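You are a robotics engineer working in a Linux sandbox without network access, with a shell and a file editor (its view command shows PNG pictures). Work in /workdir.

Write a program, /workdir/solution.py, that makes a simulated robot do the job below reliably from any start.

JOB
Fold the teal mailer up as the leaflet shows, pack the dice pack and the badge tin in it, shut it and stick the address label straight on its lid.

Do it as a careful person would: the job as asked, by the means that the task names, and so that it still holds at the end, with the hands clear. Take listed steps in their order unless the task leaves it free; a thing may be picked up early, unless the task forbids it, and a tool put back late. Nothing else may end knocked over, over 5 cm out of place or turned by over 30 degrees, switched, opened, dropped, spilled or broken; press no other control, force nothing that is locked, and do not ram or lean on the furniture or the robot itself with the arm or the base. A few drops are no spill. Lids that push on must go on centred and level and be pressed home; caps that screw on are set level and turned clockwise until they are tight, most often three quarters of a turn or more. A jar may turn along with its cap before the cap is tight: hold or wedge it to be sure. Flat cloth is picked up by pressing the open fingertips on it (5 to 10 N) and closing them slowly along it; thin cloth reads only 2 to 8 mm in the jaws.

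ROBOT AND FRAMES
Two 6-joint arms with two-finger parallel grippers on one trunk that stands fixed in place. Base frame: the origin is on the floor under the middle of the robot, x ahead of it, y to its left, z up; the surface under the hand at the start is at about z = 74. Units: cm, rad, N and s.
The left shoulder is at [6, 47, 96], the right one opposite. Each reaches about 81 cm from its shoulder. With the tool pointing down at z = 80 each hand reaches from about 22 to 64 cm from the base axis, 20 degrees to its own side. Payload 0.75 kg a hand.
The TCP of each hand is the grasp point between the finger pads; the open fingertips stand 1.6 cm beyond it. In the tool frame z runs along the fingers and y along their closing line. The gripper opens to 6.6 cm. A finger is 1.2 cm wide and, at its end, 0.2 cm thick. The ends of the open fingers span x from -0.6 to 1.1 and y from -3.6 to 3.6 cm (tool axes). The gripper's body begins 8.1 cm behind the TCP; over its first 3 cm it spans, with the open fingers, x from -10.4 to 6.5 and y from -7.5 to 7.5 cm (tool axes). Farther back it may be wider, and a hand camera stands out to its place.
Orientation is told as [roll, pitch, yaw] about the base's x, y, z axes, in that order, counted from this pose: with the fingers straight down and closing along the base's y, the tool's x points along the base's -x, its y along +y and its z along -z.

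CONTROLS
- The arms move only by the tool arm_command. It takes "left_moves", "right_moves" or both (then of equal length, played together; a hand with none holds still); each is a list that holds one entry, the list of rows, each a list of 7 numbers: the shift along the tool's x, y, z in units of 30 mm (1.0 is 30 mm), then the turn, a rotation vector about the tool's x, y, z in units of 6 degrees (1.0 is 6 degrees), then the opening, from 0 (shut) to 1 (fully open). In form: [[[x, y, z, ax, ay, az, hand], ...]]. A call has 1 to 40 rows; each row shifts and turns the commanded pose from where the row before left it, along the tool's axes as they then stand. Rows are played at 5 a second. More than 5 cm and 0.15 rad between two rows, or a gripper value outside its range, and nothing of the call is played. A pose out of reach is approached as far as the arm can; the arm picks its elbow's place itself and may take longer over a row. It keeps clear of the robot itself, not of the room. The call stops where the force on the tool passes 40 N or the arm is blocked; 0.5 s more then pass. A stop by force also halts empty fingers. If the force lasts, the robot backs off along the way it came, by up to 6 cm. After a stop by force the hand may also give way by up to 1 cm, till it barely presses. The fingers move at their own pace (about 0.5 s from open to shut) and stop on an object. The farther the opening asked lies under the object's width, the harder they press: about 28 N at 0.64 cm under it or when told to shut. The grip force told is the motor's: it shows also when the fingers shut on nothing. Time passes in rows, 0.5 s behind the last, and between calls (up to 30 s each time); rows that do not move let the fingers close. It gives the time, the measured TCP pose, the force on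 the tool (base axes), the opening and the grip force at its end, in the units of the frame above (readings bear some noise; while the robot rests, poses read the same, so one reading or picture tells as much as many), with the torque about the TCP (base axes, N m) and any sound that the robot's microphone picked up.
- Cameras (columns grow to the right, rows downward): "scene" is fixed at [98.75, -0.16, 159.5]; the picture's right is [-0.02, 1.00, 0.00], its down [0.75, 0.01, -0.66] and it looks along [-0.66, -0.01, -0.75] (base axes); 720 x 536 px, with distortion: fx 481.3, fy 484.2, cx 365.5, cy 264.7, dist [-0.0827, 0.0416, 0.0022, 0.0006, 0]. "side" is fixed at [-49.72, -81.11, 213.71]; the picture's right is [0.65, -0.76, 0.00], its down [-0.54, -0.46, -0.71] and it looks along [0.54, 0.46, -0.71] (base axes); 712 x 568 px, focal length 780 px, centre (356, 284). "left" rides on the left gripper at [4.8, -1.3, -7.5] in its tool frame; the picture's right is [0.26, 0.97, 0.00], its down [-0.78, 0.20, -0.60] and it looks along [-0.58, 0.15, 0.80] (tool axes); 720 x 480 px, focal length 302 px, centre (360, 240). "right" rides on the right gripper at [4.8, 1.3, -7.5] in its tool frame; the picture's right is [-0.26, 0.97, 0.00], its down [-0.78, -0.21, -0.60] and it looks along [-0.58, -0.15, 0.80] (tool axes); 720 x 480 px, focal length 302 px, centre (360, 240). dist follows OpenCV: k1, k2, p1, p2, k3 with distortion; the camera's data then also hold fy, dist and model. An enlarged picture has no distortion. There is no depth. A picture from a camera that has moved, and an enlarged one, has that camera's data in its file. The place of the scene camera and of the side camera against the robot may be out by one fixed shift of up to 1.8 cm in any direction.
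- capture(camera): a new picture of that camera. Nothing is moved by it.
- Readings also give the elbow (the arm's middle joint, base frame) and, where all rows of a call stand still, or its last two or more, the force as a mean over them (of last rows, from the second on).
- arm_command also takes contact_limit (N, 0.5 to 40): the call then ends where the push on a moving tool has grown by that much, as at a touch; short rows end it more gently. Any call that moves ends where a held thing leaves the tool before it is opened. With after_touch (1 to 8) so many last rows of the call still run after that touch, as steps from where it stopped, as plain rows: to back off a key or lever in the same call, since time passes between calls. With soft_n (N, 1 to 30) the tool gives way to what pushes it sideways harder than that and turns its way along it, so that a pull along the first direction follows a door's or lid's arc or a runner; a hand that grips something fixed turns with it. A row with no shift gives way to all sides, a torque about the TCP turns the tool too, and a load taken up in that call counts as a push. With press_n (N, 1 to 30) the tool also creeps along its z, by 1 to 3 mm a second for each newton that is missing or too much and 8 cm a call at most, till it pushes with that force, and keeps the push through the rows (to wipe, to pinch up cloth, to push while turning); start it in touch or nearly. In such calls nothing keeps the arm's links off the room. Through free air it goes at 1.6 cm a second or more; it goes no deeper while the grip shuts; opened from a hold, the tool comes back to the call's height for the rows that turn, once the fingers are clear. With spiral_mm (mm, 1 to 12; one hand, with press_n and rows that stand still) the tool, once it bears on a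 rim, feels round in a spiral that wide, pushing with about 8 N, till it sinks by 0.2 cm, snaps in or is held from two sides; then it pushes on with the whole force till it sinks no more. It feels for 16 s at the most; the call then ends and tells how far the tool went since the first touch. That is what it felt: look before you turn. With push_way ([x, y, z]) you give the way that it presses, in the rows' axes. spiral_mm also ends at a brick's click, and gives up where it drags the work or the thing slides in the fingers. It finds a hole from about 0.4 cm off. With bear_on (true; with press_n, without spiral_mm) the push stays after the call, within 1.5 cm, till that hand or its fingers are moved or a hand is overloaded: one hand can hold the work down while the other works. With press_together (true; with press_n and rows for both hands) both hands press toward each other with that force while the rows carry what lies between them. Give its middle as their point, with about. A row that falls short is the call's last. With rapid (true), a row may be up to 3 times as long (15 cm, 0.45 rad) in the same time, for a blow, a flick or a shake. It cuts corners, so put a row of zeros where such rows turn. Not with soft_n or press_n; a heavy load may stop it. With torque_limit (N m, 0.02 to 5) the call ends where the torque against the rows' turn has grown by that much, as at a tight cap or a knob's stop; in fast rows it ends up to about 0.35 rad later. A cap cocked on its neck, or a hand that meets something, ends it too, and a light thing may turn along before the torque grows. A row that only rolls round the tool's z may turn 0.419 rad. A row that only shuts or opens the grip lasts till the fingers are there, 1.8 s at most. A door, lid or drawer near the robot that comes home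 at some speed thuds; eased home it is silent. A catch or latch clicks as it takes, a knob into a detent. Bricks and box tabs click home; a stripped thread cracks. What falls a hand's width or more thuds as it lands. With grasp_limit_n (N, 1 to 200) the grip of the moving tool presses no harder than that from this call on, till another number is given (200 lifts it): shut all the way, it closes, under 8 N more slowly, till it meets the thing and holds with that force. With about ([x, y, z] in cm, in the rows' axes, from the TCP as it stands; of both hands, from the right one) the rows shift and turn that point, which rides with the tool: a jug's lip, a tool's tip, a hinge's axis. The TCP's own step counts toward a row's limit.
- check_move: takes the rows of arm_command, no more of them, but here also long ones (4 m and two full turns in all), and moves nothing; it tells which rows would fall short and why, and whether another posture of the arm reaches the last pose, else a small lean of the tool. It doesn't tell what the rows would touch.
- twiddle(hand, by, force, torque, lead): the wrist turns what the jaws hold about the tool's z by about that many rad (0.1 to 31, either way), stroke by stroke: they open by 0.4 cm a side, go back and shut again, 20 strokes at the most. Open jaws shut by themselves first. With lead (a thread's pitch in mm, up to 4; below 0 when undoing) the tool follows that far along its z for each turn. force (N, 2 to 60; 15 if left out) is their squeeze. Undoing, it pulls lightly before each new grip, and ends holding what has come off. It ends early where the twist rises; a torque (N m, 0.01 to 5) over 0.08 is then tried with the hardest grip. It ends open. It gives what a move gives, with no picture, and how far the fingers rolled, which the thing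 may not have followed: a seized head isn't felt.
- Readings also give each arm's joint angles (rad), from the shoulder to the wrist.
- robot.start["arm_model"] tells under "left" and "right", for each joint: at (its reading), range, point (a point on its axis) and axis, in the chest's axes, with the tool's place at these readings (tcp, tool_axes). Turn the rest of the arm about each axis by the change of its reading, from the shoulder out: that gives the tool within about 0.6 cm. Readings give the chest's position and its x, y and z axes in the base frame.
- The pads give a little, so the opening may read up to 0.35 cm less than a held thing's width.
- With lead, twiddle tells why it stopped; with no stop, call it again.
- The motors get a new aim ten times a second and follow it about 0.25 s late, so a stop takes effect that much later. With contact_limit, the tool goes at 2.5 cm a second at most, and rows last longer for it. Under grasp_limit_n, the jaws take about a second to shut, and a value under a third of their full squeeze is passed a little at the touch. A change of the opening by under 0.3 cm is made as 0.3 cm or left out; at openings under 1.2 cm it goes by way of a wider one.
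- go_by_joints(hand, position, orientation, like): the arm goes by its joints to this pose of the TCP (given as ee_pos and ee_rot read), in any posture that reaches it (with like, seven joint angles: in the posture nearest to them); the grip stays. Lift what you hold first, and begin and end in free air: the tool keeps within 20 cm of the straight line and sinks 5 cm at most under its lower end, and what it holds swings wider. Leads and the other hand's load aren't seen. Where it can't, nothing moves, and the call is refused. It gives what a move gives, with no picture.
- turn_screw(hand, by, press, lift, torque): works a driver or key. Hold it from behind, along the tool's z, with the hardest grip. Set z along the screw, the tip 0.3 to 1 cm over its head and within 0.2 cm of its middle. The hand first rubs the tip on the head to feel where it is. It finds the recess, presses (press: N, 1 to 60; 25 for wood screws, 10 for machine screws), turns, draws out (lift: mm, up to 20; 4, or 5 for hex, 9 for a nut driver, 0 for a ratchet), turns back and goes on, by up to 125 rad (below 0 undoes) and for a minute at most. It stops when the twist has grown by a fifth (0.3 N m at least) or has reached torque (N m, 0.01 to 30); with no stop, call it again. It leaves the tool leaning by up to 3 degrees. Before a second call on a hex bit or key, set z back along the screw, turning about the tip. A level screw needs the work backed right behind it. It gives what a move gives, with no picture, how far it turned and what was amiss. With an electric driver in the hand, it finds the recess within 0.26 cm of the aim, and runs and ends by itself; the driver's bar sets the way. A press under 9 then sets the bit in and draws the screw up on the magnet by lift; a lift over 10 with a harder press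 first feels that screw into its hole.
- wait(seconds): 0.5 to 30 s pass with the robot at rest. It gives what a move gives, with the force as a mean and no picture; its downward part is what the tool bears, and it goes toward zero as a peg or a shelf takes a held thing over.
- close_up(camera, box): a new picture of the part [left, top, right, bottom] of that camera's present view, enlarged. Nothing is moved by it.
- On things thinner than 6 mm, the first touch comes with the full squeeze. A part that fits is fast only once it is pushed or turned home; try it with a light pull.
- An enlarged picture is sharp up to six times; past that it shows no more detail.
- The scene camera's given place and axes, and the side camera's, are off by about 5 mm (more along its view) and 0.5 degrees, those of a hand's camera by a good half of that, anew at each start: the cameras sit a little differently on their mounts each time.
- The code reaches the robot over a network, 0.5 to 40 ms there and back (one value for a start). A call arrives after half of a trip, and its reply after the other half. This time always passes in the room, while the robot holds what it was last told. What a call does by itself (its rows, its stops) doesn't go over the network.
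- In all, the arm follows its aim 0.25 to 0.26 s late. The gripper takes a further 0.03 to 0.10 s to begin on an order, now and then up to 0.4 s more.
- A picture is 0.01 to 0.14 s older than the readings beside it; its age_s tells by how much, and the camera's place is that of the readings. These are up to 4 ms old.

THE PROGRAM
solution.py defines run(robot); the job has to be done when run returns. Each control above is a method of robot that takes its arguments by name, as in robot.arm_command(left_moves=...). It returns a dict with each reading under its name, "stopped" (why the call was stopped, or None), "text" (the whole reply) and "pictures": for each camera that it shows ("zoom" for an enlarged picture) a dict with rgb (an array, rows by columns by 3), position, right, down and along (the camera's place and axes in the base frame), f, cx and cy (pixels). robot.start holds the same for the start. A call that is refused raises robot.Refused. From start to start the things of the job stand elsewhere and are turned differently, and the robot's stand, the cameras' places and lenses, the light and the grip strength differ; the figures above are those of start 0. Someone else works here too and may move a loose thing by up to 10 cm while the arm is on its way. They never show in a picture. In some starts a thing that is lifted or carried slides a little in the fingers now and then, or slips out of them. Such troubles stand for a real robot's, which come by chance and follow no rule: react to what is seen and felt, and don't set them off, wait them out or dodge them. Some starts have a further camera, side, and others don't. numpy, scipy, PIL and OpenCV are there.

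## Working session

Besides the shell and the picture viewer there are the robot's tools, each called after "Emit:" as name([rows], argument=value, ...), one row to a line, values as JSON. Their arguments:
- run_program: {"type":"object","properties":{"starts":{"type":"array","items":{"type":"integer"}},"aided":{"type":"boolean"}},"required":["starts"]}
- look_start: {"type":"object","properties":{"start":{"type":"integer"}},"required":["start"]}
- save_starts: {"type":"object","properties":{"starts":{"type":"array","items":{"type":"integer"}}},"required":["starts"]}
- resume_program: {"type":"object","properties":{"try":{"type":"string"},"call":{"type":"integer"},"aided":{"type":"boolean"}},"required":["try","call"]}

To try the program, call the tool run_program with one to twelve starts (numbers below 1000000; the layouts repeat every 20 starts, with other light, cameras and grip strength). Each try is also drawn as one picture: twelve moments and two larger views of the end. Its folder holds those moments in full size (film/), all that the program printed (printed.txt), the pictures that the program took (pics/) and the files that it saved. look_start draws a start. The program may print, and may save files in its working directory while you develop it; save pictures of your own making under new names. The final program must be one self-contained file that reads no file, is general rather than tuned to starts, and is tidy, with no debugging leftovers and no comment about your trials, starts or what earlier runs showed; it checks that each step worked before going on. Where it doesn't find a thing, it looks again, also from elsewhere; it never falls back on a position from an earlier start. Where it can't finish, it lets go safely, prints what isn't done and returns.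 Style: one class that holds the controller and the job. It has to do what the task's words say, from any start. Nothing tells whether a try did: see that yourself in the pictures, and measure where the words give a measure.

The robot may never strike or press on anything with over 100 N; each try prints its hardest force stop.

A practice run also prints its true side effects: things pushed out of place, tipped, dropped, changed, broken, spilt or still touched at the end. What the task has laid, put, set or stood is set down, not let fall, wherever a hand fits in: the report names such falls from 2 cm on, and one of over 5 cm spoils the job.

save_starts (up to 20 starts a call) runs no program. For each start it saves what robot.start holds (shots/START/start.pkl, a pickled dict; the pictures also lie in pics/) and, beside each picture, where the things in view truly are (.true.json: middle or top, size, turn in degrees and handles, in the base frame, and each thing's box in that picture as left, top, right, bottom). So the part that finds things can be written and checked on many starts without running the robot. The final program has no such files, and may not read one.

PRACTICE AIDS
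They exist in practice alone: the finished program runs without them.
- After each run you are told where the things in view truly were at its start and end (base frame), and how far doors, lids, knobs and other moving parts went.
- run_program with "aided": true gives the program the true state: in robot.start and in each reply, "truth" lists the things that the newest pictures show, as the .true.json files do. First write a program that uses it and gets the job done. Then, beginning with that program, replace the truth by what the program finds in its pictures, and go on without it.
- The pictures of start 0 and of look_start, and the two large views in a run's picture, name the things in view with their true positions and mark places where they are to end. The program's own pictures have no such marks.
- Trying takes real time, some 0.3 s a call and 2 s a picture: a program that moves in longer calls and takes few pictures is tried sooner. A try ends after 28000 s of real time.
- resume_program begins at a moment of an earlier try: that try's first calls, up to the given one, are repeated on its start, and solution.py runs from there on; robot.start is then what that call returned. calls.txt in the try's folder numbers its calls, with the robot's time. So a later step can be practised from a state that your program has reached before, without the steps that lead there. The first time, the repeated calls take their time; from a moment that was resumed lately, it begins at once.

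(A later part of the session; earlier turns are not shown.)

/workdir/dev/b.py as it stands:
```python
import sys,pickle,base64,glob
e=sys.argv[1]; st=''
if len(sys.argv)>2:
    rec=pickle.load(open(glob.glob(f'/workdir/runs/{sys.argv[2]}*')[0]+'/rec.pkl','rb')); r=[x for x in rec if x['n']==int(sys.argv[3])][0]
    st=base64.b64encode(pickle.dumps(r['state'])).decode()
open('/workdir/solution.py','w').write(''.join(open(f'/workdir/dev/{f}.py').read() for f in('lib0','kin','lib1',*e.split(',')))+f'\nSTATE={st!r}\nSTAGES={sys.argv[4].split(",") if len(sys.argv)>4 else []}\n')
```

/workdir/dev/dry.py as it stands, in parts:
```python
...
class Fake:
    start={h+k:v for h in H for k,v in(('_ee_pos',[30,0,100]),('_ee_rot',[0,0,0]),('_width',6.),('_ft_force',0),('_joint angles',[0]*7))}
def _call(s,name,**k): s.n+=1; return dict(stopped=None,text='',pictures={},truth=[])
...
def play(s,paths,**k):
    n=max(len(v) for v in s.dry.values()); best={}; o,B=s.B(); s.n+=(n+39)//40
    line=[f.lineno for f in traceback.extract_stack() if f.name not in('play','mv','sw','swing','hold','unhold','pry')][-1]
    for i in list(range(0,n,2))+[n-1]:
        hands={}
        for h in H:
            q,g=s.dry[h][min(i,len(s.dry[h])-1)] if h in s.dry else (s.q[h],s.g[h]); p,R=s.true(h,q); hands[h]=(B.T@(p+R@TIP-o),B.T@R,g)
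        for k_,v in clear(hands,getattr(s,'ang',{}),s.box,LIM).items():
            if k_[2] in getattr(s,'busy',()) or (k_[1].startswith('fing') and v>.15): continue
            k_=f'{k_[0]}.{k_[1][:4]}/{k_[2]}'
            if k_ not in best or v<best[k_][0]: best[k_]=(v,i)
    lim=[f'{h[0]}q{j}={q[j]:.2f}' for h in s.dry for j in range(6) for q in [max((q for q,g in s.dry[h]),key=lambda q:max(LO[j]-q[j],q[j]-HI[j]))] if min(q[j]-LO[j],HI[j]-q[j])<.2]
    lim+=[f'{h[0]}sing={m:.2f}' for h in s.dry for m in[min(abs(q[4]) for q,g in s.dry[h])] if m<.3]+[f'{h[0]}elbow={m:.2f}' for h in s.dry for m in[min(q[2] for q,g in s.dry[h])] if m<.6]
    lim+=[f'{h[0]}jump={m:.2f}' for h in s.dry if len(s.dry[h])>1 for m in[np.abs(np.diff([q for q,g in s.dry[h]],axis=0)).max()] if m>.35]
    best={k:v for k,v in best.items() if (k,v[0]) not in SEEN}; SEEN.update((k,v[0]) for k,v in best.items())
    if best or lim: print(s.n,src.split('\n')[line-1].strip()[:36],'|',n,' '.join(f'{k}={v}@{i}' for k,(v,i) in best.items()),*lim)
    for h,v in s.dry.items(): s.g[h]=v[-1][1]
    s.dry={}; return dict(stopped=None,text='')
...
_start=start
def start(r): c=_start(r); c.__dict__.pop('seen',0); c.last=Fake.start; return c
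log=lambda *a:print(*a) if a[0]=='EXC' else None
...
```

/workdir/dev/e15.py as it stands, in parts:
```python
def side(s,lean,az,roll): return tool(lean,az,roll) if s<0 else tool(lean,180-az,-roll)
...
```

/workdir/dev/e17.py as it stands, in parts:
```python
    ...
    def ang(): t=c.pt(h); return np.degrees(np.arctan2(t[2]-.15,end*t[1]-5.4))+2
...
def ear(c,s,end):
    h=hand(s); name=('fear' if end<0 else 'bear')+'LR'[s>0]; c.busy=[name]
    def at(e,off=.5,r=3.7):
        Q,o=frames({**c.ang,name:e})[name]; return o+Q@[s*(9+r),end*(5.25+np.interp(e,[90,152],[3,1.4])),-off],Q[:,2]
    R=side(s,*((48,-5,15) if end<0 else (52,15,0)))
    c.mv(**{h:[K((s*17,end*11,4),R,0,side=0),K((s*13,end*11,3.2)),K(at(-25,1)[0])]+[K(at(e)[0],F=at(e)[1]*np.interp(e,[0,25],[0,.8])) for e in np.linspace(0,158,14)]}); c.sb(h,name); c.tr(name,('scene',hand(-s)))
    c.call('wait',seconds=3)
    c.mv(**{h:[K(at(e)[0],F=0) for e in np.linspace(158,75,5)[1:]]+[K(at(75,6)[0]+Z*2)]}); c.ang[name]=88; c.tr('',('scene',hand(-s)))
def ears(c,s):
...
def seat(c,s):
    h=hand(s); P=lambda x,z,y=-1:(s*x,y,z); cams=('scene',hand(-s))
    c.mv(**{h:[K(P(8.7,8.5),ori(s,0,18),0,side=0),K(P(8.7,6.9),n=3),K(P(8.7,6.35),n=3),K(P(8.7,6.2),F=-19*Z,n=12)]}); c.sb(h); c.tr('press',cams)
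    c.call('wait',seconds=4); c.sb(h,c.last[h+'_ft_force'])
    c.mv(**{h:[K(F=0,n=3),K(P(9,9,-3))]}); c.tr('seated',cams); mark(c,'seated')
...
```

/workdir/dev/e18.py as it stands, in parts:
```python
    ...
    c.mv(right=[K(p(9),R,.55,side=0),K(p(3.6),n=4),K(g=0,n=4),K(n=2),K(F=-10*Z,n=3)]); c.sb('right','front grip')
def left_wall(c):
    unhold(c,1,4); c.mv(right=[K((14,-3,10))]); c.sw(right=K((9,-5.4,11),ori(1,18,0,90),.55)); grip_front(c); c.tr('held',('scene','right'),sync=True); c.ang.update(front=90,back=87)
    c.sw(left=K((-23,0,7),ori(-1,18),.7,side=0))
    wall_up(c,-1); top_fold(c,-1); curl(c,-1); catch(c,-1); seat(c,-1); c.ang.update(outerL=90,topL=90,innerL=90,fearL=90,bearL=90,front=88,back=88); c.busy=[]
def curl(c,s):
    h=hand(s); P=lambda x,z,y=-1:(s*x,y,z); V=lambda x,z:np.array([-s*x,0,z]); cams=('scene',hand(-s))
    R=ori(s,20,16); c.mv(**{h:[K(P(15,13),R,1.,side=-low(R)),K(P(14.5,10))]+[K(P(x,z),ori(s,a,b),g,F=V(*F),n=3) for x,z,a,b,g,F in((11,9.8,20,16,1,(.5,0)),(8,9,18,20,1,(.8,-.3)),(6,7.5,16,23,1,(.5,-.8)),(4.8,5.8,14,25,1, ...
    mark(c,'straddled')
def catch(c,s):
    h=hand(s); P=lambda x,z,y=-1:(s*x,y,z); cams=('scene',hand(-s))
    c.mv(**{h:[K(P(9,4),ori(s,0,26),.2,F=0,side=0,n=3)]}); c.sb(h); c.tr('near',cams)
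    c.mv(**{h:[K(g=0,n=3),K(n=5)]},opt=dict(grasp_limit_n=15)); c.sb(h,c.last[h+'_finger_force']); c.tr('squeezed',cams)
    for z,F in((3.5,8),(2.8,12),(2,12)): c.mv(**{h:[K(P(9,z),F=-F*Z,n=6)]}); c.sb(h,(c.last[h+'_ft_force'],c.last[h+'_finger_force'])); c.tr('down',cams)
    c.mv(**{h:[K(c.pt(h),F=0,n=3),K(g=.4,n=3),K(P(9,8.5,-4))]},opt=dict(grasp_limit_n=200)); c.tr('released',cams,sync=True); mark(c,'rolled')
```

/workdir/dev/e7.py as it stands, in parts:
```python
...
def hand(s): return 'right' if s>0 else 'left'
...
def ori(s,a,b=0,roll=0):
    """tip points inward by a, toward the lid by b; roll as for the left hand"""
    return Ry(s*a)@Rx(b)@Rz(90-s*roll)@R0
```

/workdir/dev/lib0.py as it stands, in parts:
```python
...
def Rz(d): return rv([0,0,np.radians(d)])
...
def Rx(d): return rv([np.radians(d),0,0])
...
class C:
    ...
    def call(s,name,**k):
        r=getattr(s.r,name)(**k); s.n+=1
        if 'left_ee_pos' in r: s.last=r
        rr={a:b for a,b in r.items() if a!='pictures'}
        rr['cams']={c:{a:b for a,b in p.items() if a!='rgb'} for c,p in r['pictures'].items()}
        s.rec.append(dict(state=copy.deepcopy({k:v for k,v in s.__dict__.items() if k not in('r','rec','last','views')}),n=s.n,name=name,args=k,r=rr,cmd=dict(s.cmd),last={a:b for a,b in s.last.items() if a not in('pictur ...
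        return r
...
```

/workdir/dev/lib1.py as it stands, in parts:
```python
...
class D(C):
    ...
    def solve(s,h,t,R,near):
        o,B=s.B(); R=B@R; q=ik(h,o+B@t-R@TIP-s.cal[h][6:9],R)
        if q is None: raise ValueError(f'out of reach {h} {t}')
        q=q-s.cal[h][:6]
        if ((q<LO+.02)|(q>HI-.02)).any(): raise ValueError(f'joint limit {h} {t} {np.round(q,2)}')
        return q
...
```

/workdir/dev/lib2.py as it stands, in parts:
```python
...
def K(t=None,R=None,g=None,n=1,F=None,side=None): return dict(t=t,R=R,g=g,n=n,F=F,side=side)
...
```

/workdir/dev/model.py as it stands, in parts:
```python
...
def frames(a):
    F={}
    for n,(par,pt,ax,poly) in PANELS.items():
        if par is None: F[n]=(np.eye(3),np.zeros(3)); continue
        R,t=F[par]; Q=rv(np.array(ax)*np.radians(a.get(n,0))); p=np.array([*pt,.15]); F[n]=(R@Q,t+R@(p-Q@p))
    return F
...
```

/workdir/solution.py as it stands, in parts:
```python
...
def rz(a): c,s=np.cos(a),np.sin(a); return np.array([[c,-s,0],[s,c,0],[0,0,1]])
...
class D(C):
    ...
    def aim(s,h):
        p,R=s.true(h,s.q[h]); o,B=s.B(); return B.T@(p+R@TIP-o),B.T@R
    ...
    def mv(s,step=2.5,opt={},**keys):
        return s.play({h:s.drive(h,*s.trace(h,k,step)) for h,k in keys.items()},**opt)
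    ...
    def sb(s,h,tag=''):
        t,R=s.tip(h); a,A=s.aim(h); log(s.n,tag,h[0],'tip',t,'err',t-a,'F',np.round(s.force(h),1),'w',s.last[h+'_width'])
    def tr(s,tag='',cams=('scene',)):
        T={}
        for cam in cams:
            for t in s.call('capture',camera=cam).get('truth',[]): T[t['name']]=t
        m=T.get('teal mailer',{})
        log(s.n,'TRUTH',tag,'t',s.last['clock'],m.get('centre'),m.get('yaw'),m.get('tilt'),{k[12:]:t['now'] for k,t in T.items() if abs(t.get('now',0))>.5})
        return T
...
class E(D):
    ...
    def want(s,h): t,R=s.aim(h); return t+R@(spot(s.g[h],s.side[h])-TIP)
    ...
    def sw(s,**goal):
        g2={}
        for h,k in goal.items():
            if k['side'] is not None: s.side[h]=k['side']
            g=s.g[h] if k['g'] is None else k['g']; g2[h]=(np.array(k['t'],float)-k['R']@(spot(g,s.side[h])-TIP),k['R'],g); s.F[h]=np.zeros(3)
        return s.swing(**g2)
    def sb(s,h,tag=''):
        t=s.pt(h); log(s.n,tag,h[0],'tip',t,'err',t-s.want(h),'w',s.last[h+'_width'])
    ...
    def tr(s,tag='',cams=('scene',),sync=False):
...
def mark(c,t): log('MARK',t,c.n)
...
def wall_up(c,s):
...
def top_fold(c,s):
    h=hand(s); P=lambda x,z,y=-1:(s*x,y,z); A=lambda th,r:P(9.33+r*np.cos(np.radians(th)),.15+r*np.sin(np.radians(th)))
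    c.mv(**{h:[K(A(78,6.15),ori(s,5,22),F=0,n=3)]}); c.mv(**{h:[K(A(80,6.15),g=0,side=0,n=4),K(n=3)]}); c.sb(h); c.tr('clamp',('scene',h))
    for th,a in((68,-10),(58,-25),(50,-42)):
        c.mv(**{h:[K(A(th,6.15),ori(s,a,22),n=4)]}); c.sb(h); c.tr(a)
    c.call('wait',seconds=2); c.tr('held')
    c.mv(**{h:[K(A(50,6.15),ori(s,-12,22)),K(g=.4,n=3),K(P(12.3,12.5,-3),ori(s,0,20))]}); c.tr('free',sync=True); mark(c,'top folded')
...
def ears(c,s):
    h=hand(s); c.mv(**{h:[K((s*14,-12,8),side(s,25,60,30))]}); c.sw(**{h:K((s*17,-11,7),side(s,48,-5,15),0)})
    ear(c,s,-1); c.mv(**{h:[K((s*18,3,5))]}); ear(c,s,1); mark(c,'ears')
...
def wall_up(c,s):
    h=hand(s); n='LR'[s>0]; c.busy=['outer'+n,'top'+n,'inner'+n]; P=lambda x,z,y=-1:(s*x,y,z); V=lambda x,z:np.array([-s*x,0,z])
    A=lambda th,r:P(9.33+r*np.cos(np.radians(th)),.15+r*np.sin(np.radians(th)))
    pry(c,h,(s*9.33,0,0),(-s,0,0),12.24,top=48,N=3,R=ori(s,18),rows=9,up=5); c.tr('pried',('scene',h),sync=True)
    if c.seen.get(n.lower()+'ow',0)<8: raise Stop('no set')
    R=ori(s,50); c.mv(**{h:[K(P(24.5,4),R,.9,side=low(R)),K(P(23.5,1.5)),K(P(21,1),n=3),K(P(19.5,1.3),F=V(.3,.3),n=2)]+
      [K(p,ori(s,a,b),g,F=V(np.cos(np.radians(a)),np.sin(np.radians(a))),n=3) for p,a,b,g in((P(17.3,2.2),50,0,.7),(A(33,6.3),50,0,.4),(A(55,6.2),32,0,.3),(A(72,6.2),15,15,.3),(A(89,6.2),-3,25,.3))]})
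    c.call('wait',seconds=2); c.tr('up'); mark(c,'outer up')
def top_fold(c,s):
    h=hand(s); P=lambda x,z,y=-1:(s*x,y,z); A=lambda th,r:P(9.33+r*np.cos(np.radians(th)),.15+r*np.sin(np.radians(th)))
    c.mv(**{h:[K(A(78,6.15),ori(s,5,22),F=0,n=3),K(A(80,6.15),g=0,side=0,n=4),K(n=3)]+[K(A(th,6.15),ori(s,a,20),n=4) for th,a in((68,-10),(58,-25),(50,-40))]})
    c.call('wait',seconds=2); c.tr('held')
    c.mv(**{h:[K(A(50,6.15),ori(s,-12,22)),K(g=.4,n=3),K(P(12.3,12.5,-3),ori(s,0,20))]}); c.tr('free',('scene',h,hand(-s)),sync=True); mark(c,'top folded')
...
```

Emit:
resume_program(try="044_start14", call=119, aided=true)

```text
start 14: the program ran to its end; ended at 334 s after 52 calls; force stops 0; side effects: mailer front is still touched; picture: runs/045_start14/film.png
truly, at the start (base frame, cm): teal mailer middle [32.6, 1.7, 74.1], turned -103.0 degrees; dice pack middle [39.8, 39.2, 74.9], turned -36.0 degrees; teal mailer inside top [33.0, 1.7, 74.3], turned -103.0 degrees; badge tin middle [49.3, 39.2, 74.8], turned -11.0 degrees; address label middle [34.6, -36.4, 81.5], turned -88.0 degrees; teal mailer right back ear middle [38.1, -11.1, 74.1], turned to 0.0 degrees (shut 90.0, open 0.0); teal mailer right outer wall middle [29.9, -10.3, 74.1], turned to -0.0 degrees (shut 90.0, open 0.0); teal mailer right wall top middle [29.2, -13.5, 74.1], turned to 0.0 degrees (shut 90.0, open 0.0); teal mailer right inner wall middle [28.5, -16.6, 74.1], turned to 0.0 degrees (shut 90.0, open 0.0); teal mailer back wall middle [40.7, -0.1, 74.1], turned to -0.0 degrees (shut 90.0, open 0.0); teal mailer right front ear middle [22.1, -7.6, 74.1], turned to -0.0 degrees (shut 90.0, open 0.0); teal mailer right lid wing middle [46.5, -12.0, 74.1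], turned to 0.0 degrees (shut 90.0, open 0.0); teal mailer left inner wall middle [36.6, 20.1, 74.1], turned to 0.0 degrees (shut 90.0, open 0.0); teal mailer left wall top middle [35.9, 17.0, 74.1], turned to 0.0 degrees (shut 90.0, open 0.0); teal mailer lid middle [48.7, -1.8, 74.1], turned to -0.0 degrees (shut 90.0, open 0.0); teal mailer front wall middle [24.4, 3.5, 74.1], turned to 0.0 degrees (shut 90.0, open 0.0)
truly, at the end (base frame, cm): teal mailer middle [42.7, 1.6, 74.2], turned -90.0 degrees; dice pack middle [39.8, 39.2, 74.9], turned -36.0 degrees; teal mailer inside top [43.1, 1.6, 74.3], turned -90.0 degrees; badge tin middle [49.3, 39.2, 74.8], turned -11.0 degrees; address label middle [34.6, -36.4, 81.5], turned -88.0 degrees; teal mailer right front ear middle [36.0, -9.4, 76.9], turned to -30.6 degrees (shut 90.0, open 0.0); teal mailer left inner wall middle [42.8, 13.0, 80.6], turned to 49.3 degrees (shut 90.0, open 0.0); teal mailer front wall middle [37.3, 1.6, 77.1], turned to 88.8 degrees (shut 90.0, open 0.0); teal mailer left front ear middle [39.7, 10.6, 77.0], turned to 88.9 degrees (shut 90.0, open 0.0); teal mailer left wall top middle [42.8, 15.3, 78.4], turned to 49.7 degrees (shut 90.0, open 0.0); teal mailer left lid wing middle [48.2, 11.9, 85.4], turned to -1.1 degrees (shut 90.0, open 0.0); teal mailer right outer wall middle [42.7, -10.7, 74.2], turned to 0.4 degrees (shut 90.0, open 0.0); teal mailer left outer wall middle [42.8, 13.1, 76.1], turned to 41.8 degrees (shut 90.0, open 0.0); teal mailer left back ear middle [45.9, 10.8, 77.0], turned to 83.5 degrees (shut 90.0, open 0.0); teal mailer right wall top middle [42.6, -14.0, 74.2], turned to 0.9 degrees (shut 90.0, open 0.0); teal mailer lid middle [48.1, 1.6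, 85.3], turned to 4.6 degrees (shut 90.0, open 0.0)
truly, parts that move: teal mailer right back ear turns from 90 (shut) to 0 (open) degrees: 0 at the start, -75.3 to 0.2 on the way, -38.1 at the end; teal mailer right outer wall turns from 90 (shut) to 0 (open) degrees: -0 at the start, -0.1 to 0.4 on the way, 0.4 at the end; teal mailer right wall top turns from 90 (shut) to 0 (open) degrees: 0 at the start, -0.9 to 0.9 on the way, 0.9 at the end; teal mailer right inner wall turns from 90 (shut) to 0 (open) degrees: 0 at the start, 0 to 1 on the way, 0.1 at the end; teal mailer back wall turns from 90 (shut) to 0 (open) degrees: -0 at the start, -0 to 161.6 on the way, 85.9 at the end; teal mailer right front ear turns from 90 (shut) to 0 (open) degrees: -0 at the start, -64.4 to 1.2 on the way, -30.6 at the end; teal mailer right lid wing turns from 90 (shut) to 0 (open) degrees: 0 at the start, 0 to 0.3 on the way, 0.3 at the end; teal mailer left inner wall turns from 90 (shut) to 0 (open) degrees: 0 at the start, -0.1 to 81 on the way, 49.3 at the end
```

```bash
cd /workdir && dev/l
```

```text
/workdir/runs/045_start14
120 T start [42.9 1.2 74.2] -92.0 0 lbe=85.9
126 front grip r tip [5.77 -5.42 3.61] err [-0.23 -0.02 0.01] w 0.17
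128 T held [42.9 1.6 74.2] -91.0 0 fw=88.8 low=0.0
133 T pried [42.9 1.5 74.2] -91.0 0 liw=-0.1 low=12.1 lwt=-0.4
136 T up [42.9 1.5 74.2] -91.0 0 lbe=90.1 liw=1.1 low=90.4 lwt=1.6
MARK outer up 136
139 T held [42.7 1.6 74.2] -90.0 0 lbe=85.9 liw=4.8 low=49.7 lwt=74.9
143 T free [42.8 1.6 74.2] -91.0 0 liw=1.4 low=47.7 lwt=40.7
MARK top folded 143
144  l tip [-7.36 -1.3 3.81] err [0.14 -0.3 0.01] w 2.59
146 T  [42.7 1.6 74.2] -90.0 0 lbe=89.3 lfe=89.4 liw=67.5 low=88.7 lwt=90.3
MARK straddled 146
147  l tip [-8.7 -1.53 3.92] err [0.3 -0.53 -0.08] w 1.57
149 T near [42.6 1.7 74.3] -90.0 1 fw=89.5 liw=74.4 lwt=89.4
150 15.3 l tip [-8.68 -1.48 3.89] err [0.32 -0.48 -0.11] w 1.57
152 T squeezed [42.6 1.7 74.3] -90.0 1 
153 ([-6.1 5.8 15.8] 14.5) l tip [-8.59 -1.37 3.8] err [0.41 -0.37 0.3] w 1.57
155 T down [42.6 1.7 74.1] -90.0 0 fw=88.4 liw=75.9 lwt=88.4
156 ([-6.6 7.5 30.5] 14.7) l tip [-8.61 -1.38 3.75] err [0.39 -0.38 0.95] w 1.54
158 T down [42.6 1.7 74.1] -90.0 0 liw=79.9 low=90.1 lwt=84.4
159 ([-9.3 8.9 36.3] 17.0) l tip [-8.52 -1.25 3.41] err [0.48 -0.25 1.41] w 1.65
161 T down [42.7 1.7 74.1] -90.0 0 lbe=90.0 liw=81.0 lwt=83.4
164 T released [42.6 1.7 74.2] -90.0 0 bw=85.9 lbe=85.9 liw=49.4 low=51.4 lwt=49.8
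MARK rolled 164
165  l tip [-9.06 -1.03 6.27] err [-0.36 -0.03 0.07] w 0.0
167 T press [42.7 1.6 74.1] -90.0 0 l=3.7 lbe=82.8 liw=63.8 low=38.5 lwt=59.6
168 [3.7 -0.2 25.3] l tip [-9.15 -1.07 6.16] err [-0.45 -0.07 -0.04] w 0.0
171 T seated [42.7 1.6 74.2] -90.0 0 l=4.6 lbe=83.5 liw=49.3 low=41.8 lwt=49.7
MARK seated 171
```

```bash
cd /workdir
python3 - <<'E'
s=open('dev/e18.py').read()
s=s.replace("(5,4.3,12,26,.9,(-.7,-2)),(6.2,3.8,8,26,.62,(-1.5,-1.5)),(7.5,3.8,3,26,.38,(-1,-1))","(4.6,3.8,12,26,.95,(-.7,-2)),(5.3,2.2,8,26,.78,(-1.5,-1.5)),(6.5,1.5,3,26,.55,(-1,0))")
s=s.replace("K(P(9,4),ori(s,0,26),.2,F=0,side=0,n=3)","K(P(8.6,1.5),ori(s,0,26),.36,F=0,side=0,n=3)").replace("K(g=0,n=3),K(n=5)]},opt=dict(grasp_limit_n=15))","K(P(9,1.5),g=0,n=5),K(n=5)]})")
s=s.replace("((3.5,8),(2.8,12),(2,12))","((1.2,8),(1,14))")
s=s.replace("def left_wall","def rest(c): curl(c,-1); catch(c,-1); seat(c,-1); c.ang.update(outerL=90,topL=90,innerL=90,fearL=90,bearL=90,front=88,back=88); c.busy=[]\ndef left_wall")
open('dev/e18.py','w').write(s)
E
sed -i "s/('_ft_force',0),/('_ft_force',0),('_finger_force',0),/" dev/dry.py
python3 dev/b.py lib2,model,e7,e13,e15,e17,e18 045 143 rest && python3 dev/dry.py 1
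```

```text
144 R=ori(s,20,16); c.mv(**{h:[K(P(15,13 | 27 r.fing/front=-0.1@0 l.fing/front=0.0@26
146 c.mv(**{h:[K(P(9,1.5),g=0,n=5),K(n=5 | 10 l.fing/fearL=-0.1@4
150 c.mv(**{h:[K(P(8.7,8.5),ori(s,0,18), | 20 l.big/tuck=0.0@8
```

Emit:
resume_program(try="045_start14", call=143, aided=true)

```text
start 14: the program ran to its end; ended at 333 s after 26 calls; force stops 0; side effects: mailer front is still touched; picture: runs/046_start14/film.png
truly, at the start (base frame, cm): teal mailer middle [32.6, 1.7, 74.1], turned -103.0 degrees; dice pack middle [39.8, 39.2, 74.9], turned -36.0 degrees; teal mailer inside top [33.0, 1.7, 74.3], turned -103.0 degrees; badge tin middle [49.3, 39.2, 74.8], turned -11.0 degrees; address label middle [34.6, -36.4, 81.5], turned -88.0 degrees; teal mailer right back ear middle [38.1, -11.1, 74.1], turned to 0.0 degrees (shut 90.0, open 0.0); teal mailer right outer wall middle [29.9, -10.3, 74.1], turned to -0.0 degrees (shut 90.0, open 0.0); teal mailer right wall top middle [29.2, -13.5, 74.1], turned to 0.0 degrees (shut 90.0, open 0.0); teal mailer right inner wall middle [28.5, -16.6, 74.1], turned to 0.0 degrees (shut 90.0, open 0.0); teal mailer back wall middle [40.7, -0.1, 74.1], turned to -0.0 degrees (shut 90.0, open 0.0); teal mailer right front ear middle [22.1, -7.6, 74.1], turned to -0.0 degrees (shut 90.0, open 0.0); teal mailer right lid wing middle [46.5, -12.0, 74.1], turned to 0.0 degrees (shut 90.0, open 0.0); teal mailer left inner wall middle [36.6, 20.1, 74.1], turned to 0.0 degrees (shut 90.0, open 0.0); teal mailer left wall top middle [35.9, 17.0, 74.1], turned to 0.0 degrees (shut 90.0, open 0.0); teal mailer lid middle [48.7, -1.8, 74.1], turned to -0.0 degrees (shut 90.0, open 0.0);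 teal mailer front wall middle [24.4, 3.5, 74.1], turned to 0.0 degrees (shut 90.0, open 0.0)
truly, at the end (base frame, cm): teal mailer middle [42.7, 1.6, 74.2], turned -90.0 degrees; dice pack middle [39.8, 39.2, 74.9], turned -36.0 degrees; teal mailer inside top [43.1, 1.6, 74.3], turned -90.0 degrees; badge tin middle [49.3, 39.2, 74.8], turned -11.0 degrees; address label middle [34.6, -36.4, 81.5], turned -88.0 degrees; teal mailer right front ear middle [36.0, -9.4, 76.9], turned to -30.6 degrees (shut 90.0, open 0.0); teal mailer left wall top middle [42.6, 10.6, 80.1], turned to 84.9 degrees (shut 90.0, open 0.0); teal mailer front wall middle [37.2, 1.6, 77.1], turned to 88.8 degrees (shut 90.0, open 0.0); teal mailer left front ear middle [39.6, 10.6, 77.0], turned to 89.5 degrees (shut 90.0, open 0.0); teal mailer left inner wall middle [42.7, 10.3, 77.2], turned to 94.4 degrees (shut 90.0, open 0.0); teal mailer left outer wall middle [42.6, 11.0, 77.1], turned to 89.5 degrees (shut 90.0, open 0.0); teal mailer left lid wing middle [48.1, 12.0, 85.4], turned to -1.1 degrees (shut 90.0, open 0.0); teal mailer right outer wall middle [42.7, -10.7, 74.2], turned to 0.3 degrees (shut 90.0, open 0.0); teal mailer left back ear middle [45.8, 10.6, 77.0], turned to 89.5 degrees (shut 90.0, open 0.0); teal mailer right wall top middle [42.7, -14.0, 74.2], turned to 0.9 degrees (shut 90.0, open 0.0); teal mailer lid middle [48.1, 1.6, 85.3], turned to 3.7 degrees (shut 90.0, open 0.0)
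truly, parts that move: teal mailer right back ear turns from 90 (shut) to 0 (open) degrees: 0 at the start, -38.1 to 0 on the way, -38.1 at the end; teal mailer right outer wall turns from 90 (shut) to 0 (open) degrees: -0 at the start, -0 to 0.3 on the way, 0.3 at the end; teal mailer right wall top turns from 90 (shut) to 0 (open) degrees: 0 at the start, 0 to 0.9 on the way, 0.9 at the end; teal mailer right inner wall turns from 90 (shut) to 0 (open) degrees: 0 at the start, 0 to 0.1 on the way, 0.1 at the end; teal mailer back wall turns from 90 (shut) to 0 (open) degrees: -0 at the start, -0 to 86.3 on the way, 86.2 at the end; teal mailer right front ear turns from 90 (shut) to 0 (open) degrees: -0 at the start, -30.7 to -0 on the way, -30.6 at the end; teal mailer right lid wing turns from 90 (shut) to 0 (open) degrees: 0 at the start, 0 to 0.3 on the way, 0.3 at the end; teal mailer left inner wall turns from 90 (shut) to 0 (open) degrees: 0 at the start, -0.1 to 106.7 on the way, 94.4 at the end
```

```bash
cd /workdir && dev/l
```

```text
/workdir/runs/046_start14
144 T start [42.8 1.6 74.2] -91.0 0 liw=1.4 low=47.7 lwt=40.7
145  l tip [-6.63 -0.88 1.81] err [-0.13 0.12 0.31] w 3.64
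147 T  [42.8 1.6 74.1] -90.0 0 lbe=89.5 liw=61.2 low=89.7 lwt=98.2
MARK straddled 147
148  l tip [-8.12 -1.18 1.78] err [0.48 -0.18 0.28] w 2.45
150 T near [42.6 1.7 74.2] -89.0 0 lfe=89.4 liw=64.5 low=89.0 lwt=96.5
151 23.6 l tip [-8.87 -0.86 2.0] err [0.13 0.14 0.5] w 0.84
153 T squeezed [42.8 1.6 74.2] -90.0 0 liw=106.7 low=89.8 lwt=73.5
154 ([-3.3 4.2 19.2] 23.1) l tip [-8.85 -0.86 1.94] err [0.15 0.14 0.74] w 0.84
156 T down [42.8 1.6 74.1] -90.0 0 
157 ([-1.2 3.6 27.1] 24.3) l tip [-8.83 -0.91 1.83] err [0.17 0.09 0.83] w 0.88
159 T down [42.8 1.6 74.1] -90.0 0 liw=101.3 lwt=79.1
SOUND heard: click click
162 T released [42.7 1.6 74.2] -90.0 0 liw=99.0 lwt=80.2
MARK rolled 162
163  l tip [-9.0 -0.74 6.29] err [-0.3 0.26 0.09] w 0.0
165 T press [42.7 1.6 74.1] -90.0 0 l=1.6 liw=95.3 lwt=84.0
166 [4.7 -1.6 23.2] l tip [-9.04 -0.81 6.29] err [-0.34 0.19 0.09] w 0.0
169 T seated [42.7 1.6 74.2] -90.0 0 l=3.7 liw=94.4 lwt=84.9
MARK seated 169
```

```bash
cd /workdir
cat > dev/e19.py <<'E'
def carry(c,goal,hands=('left',)):
    o,B=c.B(); d=B.T@np.r_[np.array(goal[:2])-c.box[:2],0]; a=goal[2]-c.box[2]; n=int(max(2,np.linalg.norm(d)/1.2,abs(a)/.06))
    P={h:(c.want(h),c.aim(h)[1]) for h in hands}; c.moving=True
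    c.mv(**{h:[K(F=-1*Z if h=='left' else None)]+[K(d*u+rz(a*u)@p,rz(a*u)@R) for u in np.arange(1,n+1)/n]+[K(F=-10*Z if h=='left' else None,n=2)] for h,(p,R) in P.items()}); c.box=np.array(goal,float)
    c.moving=False; c.sb('left','carried'); c.tr('carried',sync=True)
def grip_left(c):
    R=ori(-1,0,30); p=lambda z:np.array([-9,-1,3.8])-R[:,2]*z
    c.mv(left=[K(p(6),R,.45,side=0),K(p(0),n=4),K(g=0,n=3),K(n=2),K(F=-10*Z,n=3)]); c.sb('left','left grip')
def swap(c):
    c.mv(right=[K(F=0,n=2),K(g=.5,n=3),K(c.want('right')+[2,0,7])]); grip_left(c); c.mv(right=[K((16,-9,10))]); carry(c,(40,9,-np.pi/2)); mark(c,'P3')
def right_ears(c): c.ang.update(fearR=-31,bearR=-38); ears(c,1)
def right_wall(c):
    c.sw(right=K((23,0,7),ori(1,18),.7,side=0)); wall_up(c,1); carry(c,(37,2,-np.pi/2),H); top_fold(c,1); curl(c,1); catch(c,1); seat(c,1); c.ang.update(outerR=90,topR=90,innerR=90,fearR=90,bearR=90); c.busy=[]
E
sed -i "s/if k_\[2\] in getattr(s,'busy',())/if (getattr(s,'moving',0) and k_[2] in PANELS) or k_[2] in getattr(s,'busy',())/" dev/dry.py
python3 dev/b.py lib2,model,e7,e13,e15,e17,e18,e19 046 169 st0,swap,right_ears,right_wall && echo "def st0(c): c.ang.update(outerL=90,topL=90,innerL=90,fearL=90,bearL=90,front=88,back=87); c.busy=[]" >> solution.py && python3 dev/dry.py 1
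```

```text
170 c.mv(right=[K(F=0,n=2),K(g=.5,n=3),K | 8 r.fing/front=-0.1@0
171 c.mv(left=[K(p(6),R,.45,side=0),K(p( | 15 l.fing/outerL=-0.0@10 l.fing/topL=-0.1@10 l.fing/innerL=0.0@10 l.fing/fearL=-0.1@10
181 c.mv(**{h:[K((s*17,end*11,4),R,0,sid | 23 r.big/wingR=0.3@20
187 R=ori(s,50); c.mv(**{h:[K(P(24.5,4), | 31 r.rail/feeder=0.0@6 r.big/tuck=0.7@28
190 c.mv(**{h:[K(A(78,6.15),ori(s,5,22), | 22 r.big/tuck=0.4@14 r.big/lid=0.2@20 r.rail/front=0.5@21
192 c.mv(**{h:[K(A(50,6.15),ori(s,-12,22 | 12 r.big/lid=0.3@0 r.big/tuck=0.5@0 r.big/wingR=1.0@0
195 c.mv(**{h:[K(P(9,1.5),g=0,n=5),K(n=5 | 10 r.fing/fearR=-0.1@4
196 for z,F in((1.2,8),(1,14)): c.mv(**{ | 6 r.fing/front=0.0@4
199 c.mv(**{h:[K(P(8.7,8.5),ori(s,0,18), | 20 r.big/tuck=0.0@8
```

Emit:
resume_program(try="046_start14", call=169, aided=true)

```text
start 14: the program ran to its end; ended at 449 s after 66 calls; force stops 0; side effects: mailer left side is still touched; mailer left inner is still touched; picture: runs/047_start14/film.png
truly, at the start (base frame, cm): teal mailer middle [32.6, 1.7, 74.1], turned -103.0 degrees; dice pack middle [39.8, 39.2, 74.9], turned -36.0 degrees; teal mailer inside top [33.0, 1.7, 74.3], turned -103.0 degrees; badge tin middle [49.3, 39.2, 74.8], turned -11.0 degrees; address label middle [34.6, -36.4, 81.5], turned -88.0 degrees; teal mailer right back ear middle [38.1, -11.1, 74.1], turned to 0.0 degrees (shut 90.0, open 0.0); teal mailer right outer wall middle [29.9, -10.3, 74.1], turned to -0.0 degrees (shut 90.0, open 0.0); teal mailer right wall top middle [29.2, -13.5, 74.1], turned to 0.0 degrees (shut 90.0, open 0.0); teal mailer right inner wall middle [28.5, -16.6, 74.1], turned to 0.0 degrees (shut 90.0, open 0.0); teal mailer back wall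 middle [40.7, -0.1, 74.1], turned to -0.0 degrees (shut 90.0, open 0.0); teal mailer right front ear middle [22.1, -7.6, 74.1], turned to -0.0 degrees (shut 90.0, open 0.0); teal mailer right lid wing middle [46.5, -12.0, 74.1], turned to 0.0 degrees (shut 90.0, open 0.0); teal mailer left inner wall middle [36.6, 20.1, 74.1], turned to 0.0 degrees (shut 90.0, open 0.0); teal mailer left wall top middle [35.9, 17.0, 74.1], turned to 0.0 degrees (shut 90.0, open 0.0); teal mailer lid middle [48.7, -1.8, 74.1], turned to -0.0 degrees (shut 90.0, open 0.0); teal mailer front wall middle [24.4, 3.5, 74.1], turned to 0.0 degrees (shut 90.0, open 0.0)
truly, at the end (base frame, cm): teal mailer middle [38.3, 2.5, 74.1], turned -90.0 degrees; dice pack middle [39.8, 39.2, 74.9], turned -36.0 degrees; teal mailer inside top [38.7, 2.5, 74.3], turned -90.0 degrees; badge tin middle [49.3, 39.2, 74.8], turned -11.0 degrees; address label middle [34.6, -36.4, 81.5], turned -88.0 degrees; teal mailer left wall top middle [38.3, 11.4, 80.1], turned to 87.1 degrees (shut 90.0, open 0.0); teal mailer left front ear middle [35.3, 11.5, 77.0], turned to 89.6 degrees (shut 90.0, open 0.0); teal mailer left inner wall middle [38.3, 11.1, 77.2], turned to 93.4 degrees (shut 90.0, open 0.0); teal mailer left outer wall middle [38.3, 11.8, 77.1], turned to 90.0 degrees (shut 90.0, open 0.0); teal mailer left back ear middle [41.4, 11.4, 77.0], turned to 89.6 degrees (shut 90.0, open 0.0); teal mailer right wall top middle [38.2, -6.6, 80.0], turned to 93.7 degrees (shut 90.0, open 0.0); teal mailer right front ear middle [35.2, -6.5, 77.0], turned to 89.5 degrees (shut 90.0, open 0.0); teal mailer right outer wall middle [38.2, -6.9, 77.1], turned to 89.5 degrees (shut 90.0, open 0.0); teal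 mailer right inner wall middle [38.3, -6.2, 77.1], turned to 85.6 degrees (shut 90.0, open 0.0); teal mailer right lid wing middle [43.7, -7.9, 85.3], turned to 0.2 degrees (shut 90.0, open 0.0); teal mailer left lid wing middle [43.8, 12.8, 85.3], turned to -1.1 degrees (shut 90.0, open 0.0)
truly, parts that move: teal mailer right back ear turns from 90 (shut) to 0 (open) degrees: 0 at the start, -71 to 0 on the way, -70.5 at the end; teal mailer right outer wall turns from 90 (shut) to 0 (open) degrees: -0 at the start, -0 to 90 on the way, 89.5 at the end; teal mailer right wall top turns from 90 (shut) to 0 (open) degrees: 0 at the start, 0 to 94.9 on the way, 93.7 at the end; teal mailer right inner wall turns from 90 (shut) to 0 (open) degrees: 0 at the start, 0 to 110.2 on the way, 85.6 at the end; teal mailer back wall turns from 90 (shut) to 0 (open) degrees: -0 at the start, -0 to 88.6 on the way, 88.6 at the end; teal mailer right front ear turns from 90 (shut) to 0 (open) degrees: -0 at the start, -30.7 to 167.2 on the way, 89.5 at the end; teal mailer right lid wing turns from 90 (shut) to 0 (open) degrees: 0 at the start, 0 to 0.3 on the way, 0.2 at the end; teal mailer left inner wall turns from 90 (shut) to 0 (open) degrees: 0 at the start, 0 to 106.7 on the way, 93.4 at the end
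```

```bash
cd /workdir && dev/l
```

```text
/workdir/runs/047_start14
170 T start [42.7 1.6 74.2] -90.0 0 l=3.7 liw=94.4 lwt=84.9
172 left grip l tip [-9.06 -0.95 3.87] err [-0.06 0.05 0.07] w 0.84
174 carried l tip [-8.94 -1.22 3.86] err [0.06 -0.22 0.06] w 0.84
175 T carried [40.8 9.0 74.3] -89.0 1 bw=88.3
MARK P3 175
179 fearR r tip [5.8 -3.71 1.47] err [-0.02 -0.25 0] w 0.0
181 T fearR [41.0 9.6 74.2] -88.0 0 rfe=167.2
185 T  [40.9 9.5 74.2] -88.0 0 rfe=95.7
187 bearR r tip [5.89 3.59 1.52] err [0.08 0.11 0.02] w 0.0
189 T bearR [40.9 9.5 74.2] -88.0 0 
193 T  [40.8 9.5 74.2] -88.0 0 lwt=85.7
MARK ears 193
198 T pried [40.7 9.5 74.2] -88.0 1 row=10.7 rwt=0
201 T up [40.7 9.5 74.3] -88.0 1 riw=1.3 row=88.3 rwt=2.6
MARK outer up 201
202 carried l tip [-9.63 -0.22 3.84] err [-1.05 0.58 0.04] w 0.84
203 T carried [38.3 2.8 74.2] -92.0 0 row=84.8
206 T held [38.2 2.6 74.1] -91.0 0 liw=93.6 lwt=86.9 row=51.3 rwt=77.8
210 T free [38.3 2.6 74.2] -91.0 0 rwt=42.2
MARK top folded 210
211  r tip [6.53 -0.88 1.66] err [0.03 0.12 0.16] w 3.67
213 T  [38.3 2.5 74.1] -91.0 0 rbe=-64.0 rfe=89.4 riw=74.6 row=88.4 rwt=83.5
MARK straddled 213
214  r tip [8.42 -0.87 1.78] err [-0.18 0.13 0.28] w 2.42
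216 T near [38.3 2.5 74.1] -91.0 0 rbe=-65.3 riw=80.1
217 12.1 r tip [9.02 -0.71 1.77] err [0.02 0.29 0.27] w 0.88
219 T squeezed [38.3 2.5 74.1] -90.0 0 rbe=-71.0 riw=110.2 row=90.0 rwt=69.9
220 ([2.3 1.3 18.5] 13.3) r tip [9.02 -0.74 1.69] err [0.02 0.26 0.49] w 0.88
222 T down [38.3 2.5 74.1] -90.0 0 riw=103.6 rwt=76.7
SOUND heard: click click
223 ([-1.1 -7.3 25.9] 32.7) r tip [9.0 -0.82 1.47] err [0 0.18 0.47] w 0.84
225 T down [38.3 2.5 74.1] -90.0 0 riw=100.2 rwt=80.3
228 T released [38.3 2.5 74.1] -90.0 0 riw=99.2
MARK rolled 228
229  r tip [8.8 -0.75 6.31] err [0.1 0.25 0.11] w 0.0
231 T press [38.3 2.5 74.1] -90.0 0 riw=88.9 rwt=90.4
232 [3.9 2.2 23.1] r tip [8.83 -0.8 6.23] err [0.13 0.2 0.03] w 0.0
235 T seated [38.3 2.5 74.1] -90.0 0 riw=85.6 rwt=93.7
MARK seated 235
```

```bash
cd /workdir
python3 - <<'E'
s=open('dev/e17.py').read()
s=s.replace("def at(e,off=.5,r=3.7):","def at(e,off=.5,r=3.3):").replace("np.interp(e,[90,152],[3,1.4])","np.interp(e,[90,152],[1.9,1.4])").replace("K((s*13,end*11,3.2))","K((s*13,end*11,2.3))").replace("K(at(75,6)[0]+Z*2)","K(at(75,6)[0]+Z*3)")
open('dev/e17.py','w').write(s)
E
cat > dev/e20.py <<'E'
def let_go(c):
    c.mv(left=[K(F=0,n=2),K(g=.4,n=3),K(P_(-9,-4.5,10))],right=[K(P_(18,-6,14))]); c.tr('free',sync=True); mark(c,'folded')
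def P_(*a): return np.array(a,float)
def pack(c):
    h='left'; T=c.tr('items'); T=T or {'dice pack':dict(centre=[39.8,39.2,74.9],yaw=-36),'badge tin':dict(centre=[49.3,39.2,74.8])}
    for name,X,w in(('badge tin',3.3,4.7),('dice pack',-3.3,3.7)):
        o,B=c.B(); t=T[name]; p=B.T@(np.array(t['centre'])+[*c.gauge[:2],0]-o); p[2]=.75; R=ori(-1,0,14,180)
        a=(t['yaw']-np.degrees(c.box[2])-90+90)%180-90 if w<4 else 0
        for k in(a,a+180):
            try: q=c.solve(h,p,Rz(k)@R,c.q[h]); log(k,q)
            except ValueError: continue
            break
        Q=Rz(k)@R; c.mv(left=[K(c.want(h)*[1,1,0]+[-4,-3,13])]); c.sw(left=K(p+Z*10,Q,1.,side=0))
        c.mv(left=[K(p+Z*3),K(p,n=4),K(n=2),K(g=0,n=4),K(n=2)]); c.sb(h,name); c.mv(left=[K(p+Z*10)])
        c.sw(left=K((-14,-3,11),R)); e=P_(X,-.5,1.1)
        c.mv(left=[K(e+[0,-1,9]),K(e+Z*2),K(e,n=4),K(n=2)]); c.sb(h); c.mv(left=[K(g=(w+1)/6.6,n=3),K(n=2),K(e+[0,-1.5,8])]); t=c.tr('put',('scene',h)).get(name); log(t and t['centre'])
    c.mv(left=[K((-16,-5,14))]); mark(c,'packed')
def grip_tuck(c,s):
    h=hand(s); R=ori(s,20,0,90); p=lambda z:P_(s*2.5,5.4,18.6)-R[:,2]*z
    c.sw(**{h:K((s*14,-3,25),R,.8,side=0)}); c.mv(**{h:[K(p(5.5)),K(p(0),n=4),K(g=0,n=5),K(n=2),K(F=-6*Z,n=3)]}); c.sb(h,'tuck grip')
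def drop_tuck(c,s):
    h=hand(s); c.mv(**{h:[K(F=0,n=2),K(g=.6,n=3),K(c.want(h)+[s*2,0,5.5]),K((s*18,0,22))]})
def wing(c,s):
    h=hand(s); name='wing'+'LR'[s>0]; c.busy=[name]
    def at(e,off=.5,r=3.5):
        Q,o=frames({**c.ang,name:e})[name]; return o+Q@[s*(8.22+r),16.6,-off],Q[:,2]
    R=side(s,55,10,15); R2=side(s,55,35,15)
    c.sw(**{h:K((s*18,5,13),R,0,side=0)})
    c.mv(**{h:[K(at(-20,2,7)[0]),K(at(-10,1.3)[0])]+[K(at(e)[0],side(s,55,np.interp(e,[60,160],[10,30]),15),F=at(e)[1]*np.interp(e,[0,20],[0,1.6])) for e in np.linspace(0,168,18)]}); c.sb(h,name); c.tr(name,('scene',h,hand(-s)))
    c.call('wait',seconds=4)
    c.mv(**{h:[K(at(e)[0],F=0) for e in np.linspace(168,80,5)[1:]]+[K(at(80,7)[0]+Z*2)]}); c.ang[name]=92; c.busy=[]; c.tr('',('scene',h),sync=True)
def wings(c):
    c.ang.update(back=89,front=89); grip_tuck(c,1); wing(c,-1); drop_tuck(c,1); grip_tuck(c,-1); wing(c,1); mark(c,'wings')
def tuck(c):
    h='left'; c.busy=['tuck']; c.mv(right=[K((20,-3,12))]); R=ori(-1,20,0,90)
    def at(f,t):
        Q,o=frames({'back':90,'lid':f,'tuck':t})['tuck']; return o+Q@[-2.5,23.85,.15],Rx(f+t)@R
    c.mv(left=[K(*at(f,t)) for f,t in zip(np.linspace(0,-8,12),np.linspace(0,88,12))]); c.sb(h); c.tr('tuck',('scene','right')); c.call('wait',seconds=3)
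    t,Q=at(-4,50); c.mv(left=[K(*at(-6,70),F=0),K(t,Q),K(g=.5,n=3),K(t-Q[:,2]*5.5)]); c.ang.update(tuck=48,lid=-3); c.busy=[]; c.tr('free',('scene','right'),sync=True); mark(c,'tuck')
E
python3 dev/b.py lib2,model,e7,e13,e15,e17,e18,e19,e20 047 175 right_ears,right_wall,let_go,pack,wings,tuck && sed -i "s/c.__dict__.pop('seen',0); c.last/c.__dict__.pop('seen',0); c.last/" dev/dry.py && python3 dev/dry.py .8
```

```text
176 h=hand(s); c.mv(**{h:[K((s*14,-12,8) | 12 l.fing/fearL=-0.1@0 l.fing/outerL=-0.0@0 l.fing/topL=-0.1@0 l.fing/innerL=0.0@0
183 c.mv(**{h:[K((s*17,end*11,4),R,0,sid | 23 r.big/wingR=0.7@20
189 R=ori(s,50); c.mv(**{h:[K(P(24.5,4), | 31 r.rail/feeder=0.0@6 r.big/tuck=0.7@28
192 c.mv(**{h:[K(A(78,6.15),ori(s,5,22), | 22 r.big/tuck=0.4@14 r.big/lid=0.2@20 r.rail/front=0.5@21
194 c.mv(**{h:[K(A(50,6.15),ori(s,-12,22 | 12 r.big/lid=0.3@0 r.big/tuck=0.5@0
197 c.mv(**{h:[K(P(9,1.5),g=0,n=5),K(n=5 | 10 r.fing/fearR=-0.1@4
198 for z,F in((1.2,8),(1,14)): c.mv(**{ | 6 r.fing/front=0.0@4
199 for z,F in((1.2,8),(1,14)): c.mv(**{ | 6 r.fing/front=-0.1@2
201 c.mv(**{h:[K(P(8.7,8.5),ori(s,0,18), | 20 r.big/tuck=0.0@8
208 Q=Rz(k)@R; c.mv(left=[K(c.want(h)*[1 | 91  lq5=-2.91
209 c.mv(left=[K(p+Z*3),K(p,n=4),K(n=2), | 15  lq5=-2.90
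210 c.mv(left=[K(p+Z*3),K(p,n=4),K(n=2), | 4  lq5=-2.91
211 c.sw(left=K((-14,-3,11),R)); e=P_(X, | 18  lq5=-2.86
218 c.mv(left=[K(p+Z*3),K(p,n=4),K(n=2), | 15  lsing=0.26
227 c.sw(**{h:K((s*14,-3,25),R,.8,side=0 | 20 r.fing/tuck=-0.0@14
235 c.sw(**{h:K((s*14,-3,25),R,.8,side=0 | 20 l.fing/tuck=-0.0@14
238 c.mv(**{h:[K(at(-20,2,7)[0]),K(at(-1 | 23  rsing=0.27
240 c.mv(**{h:[K(at(e)[0],F=0) for e in  | 7  rsing=0.29
EXC ValueError('joint limit left [-2.5         4.73137261 17.98405313] [ 0.98  0.32  1.8  -0.9   0.43 -3.08]')
```

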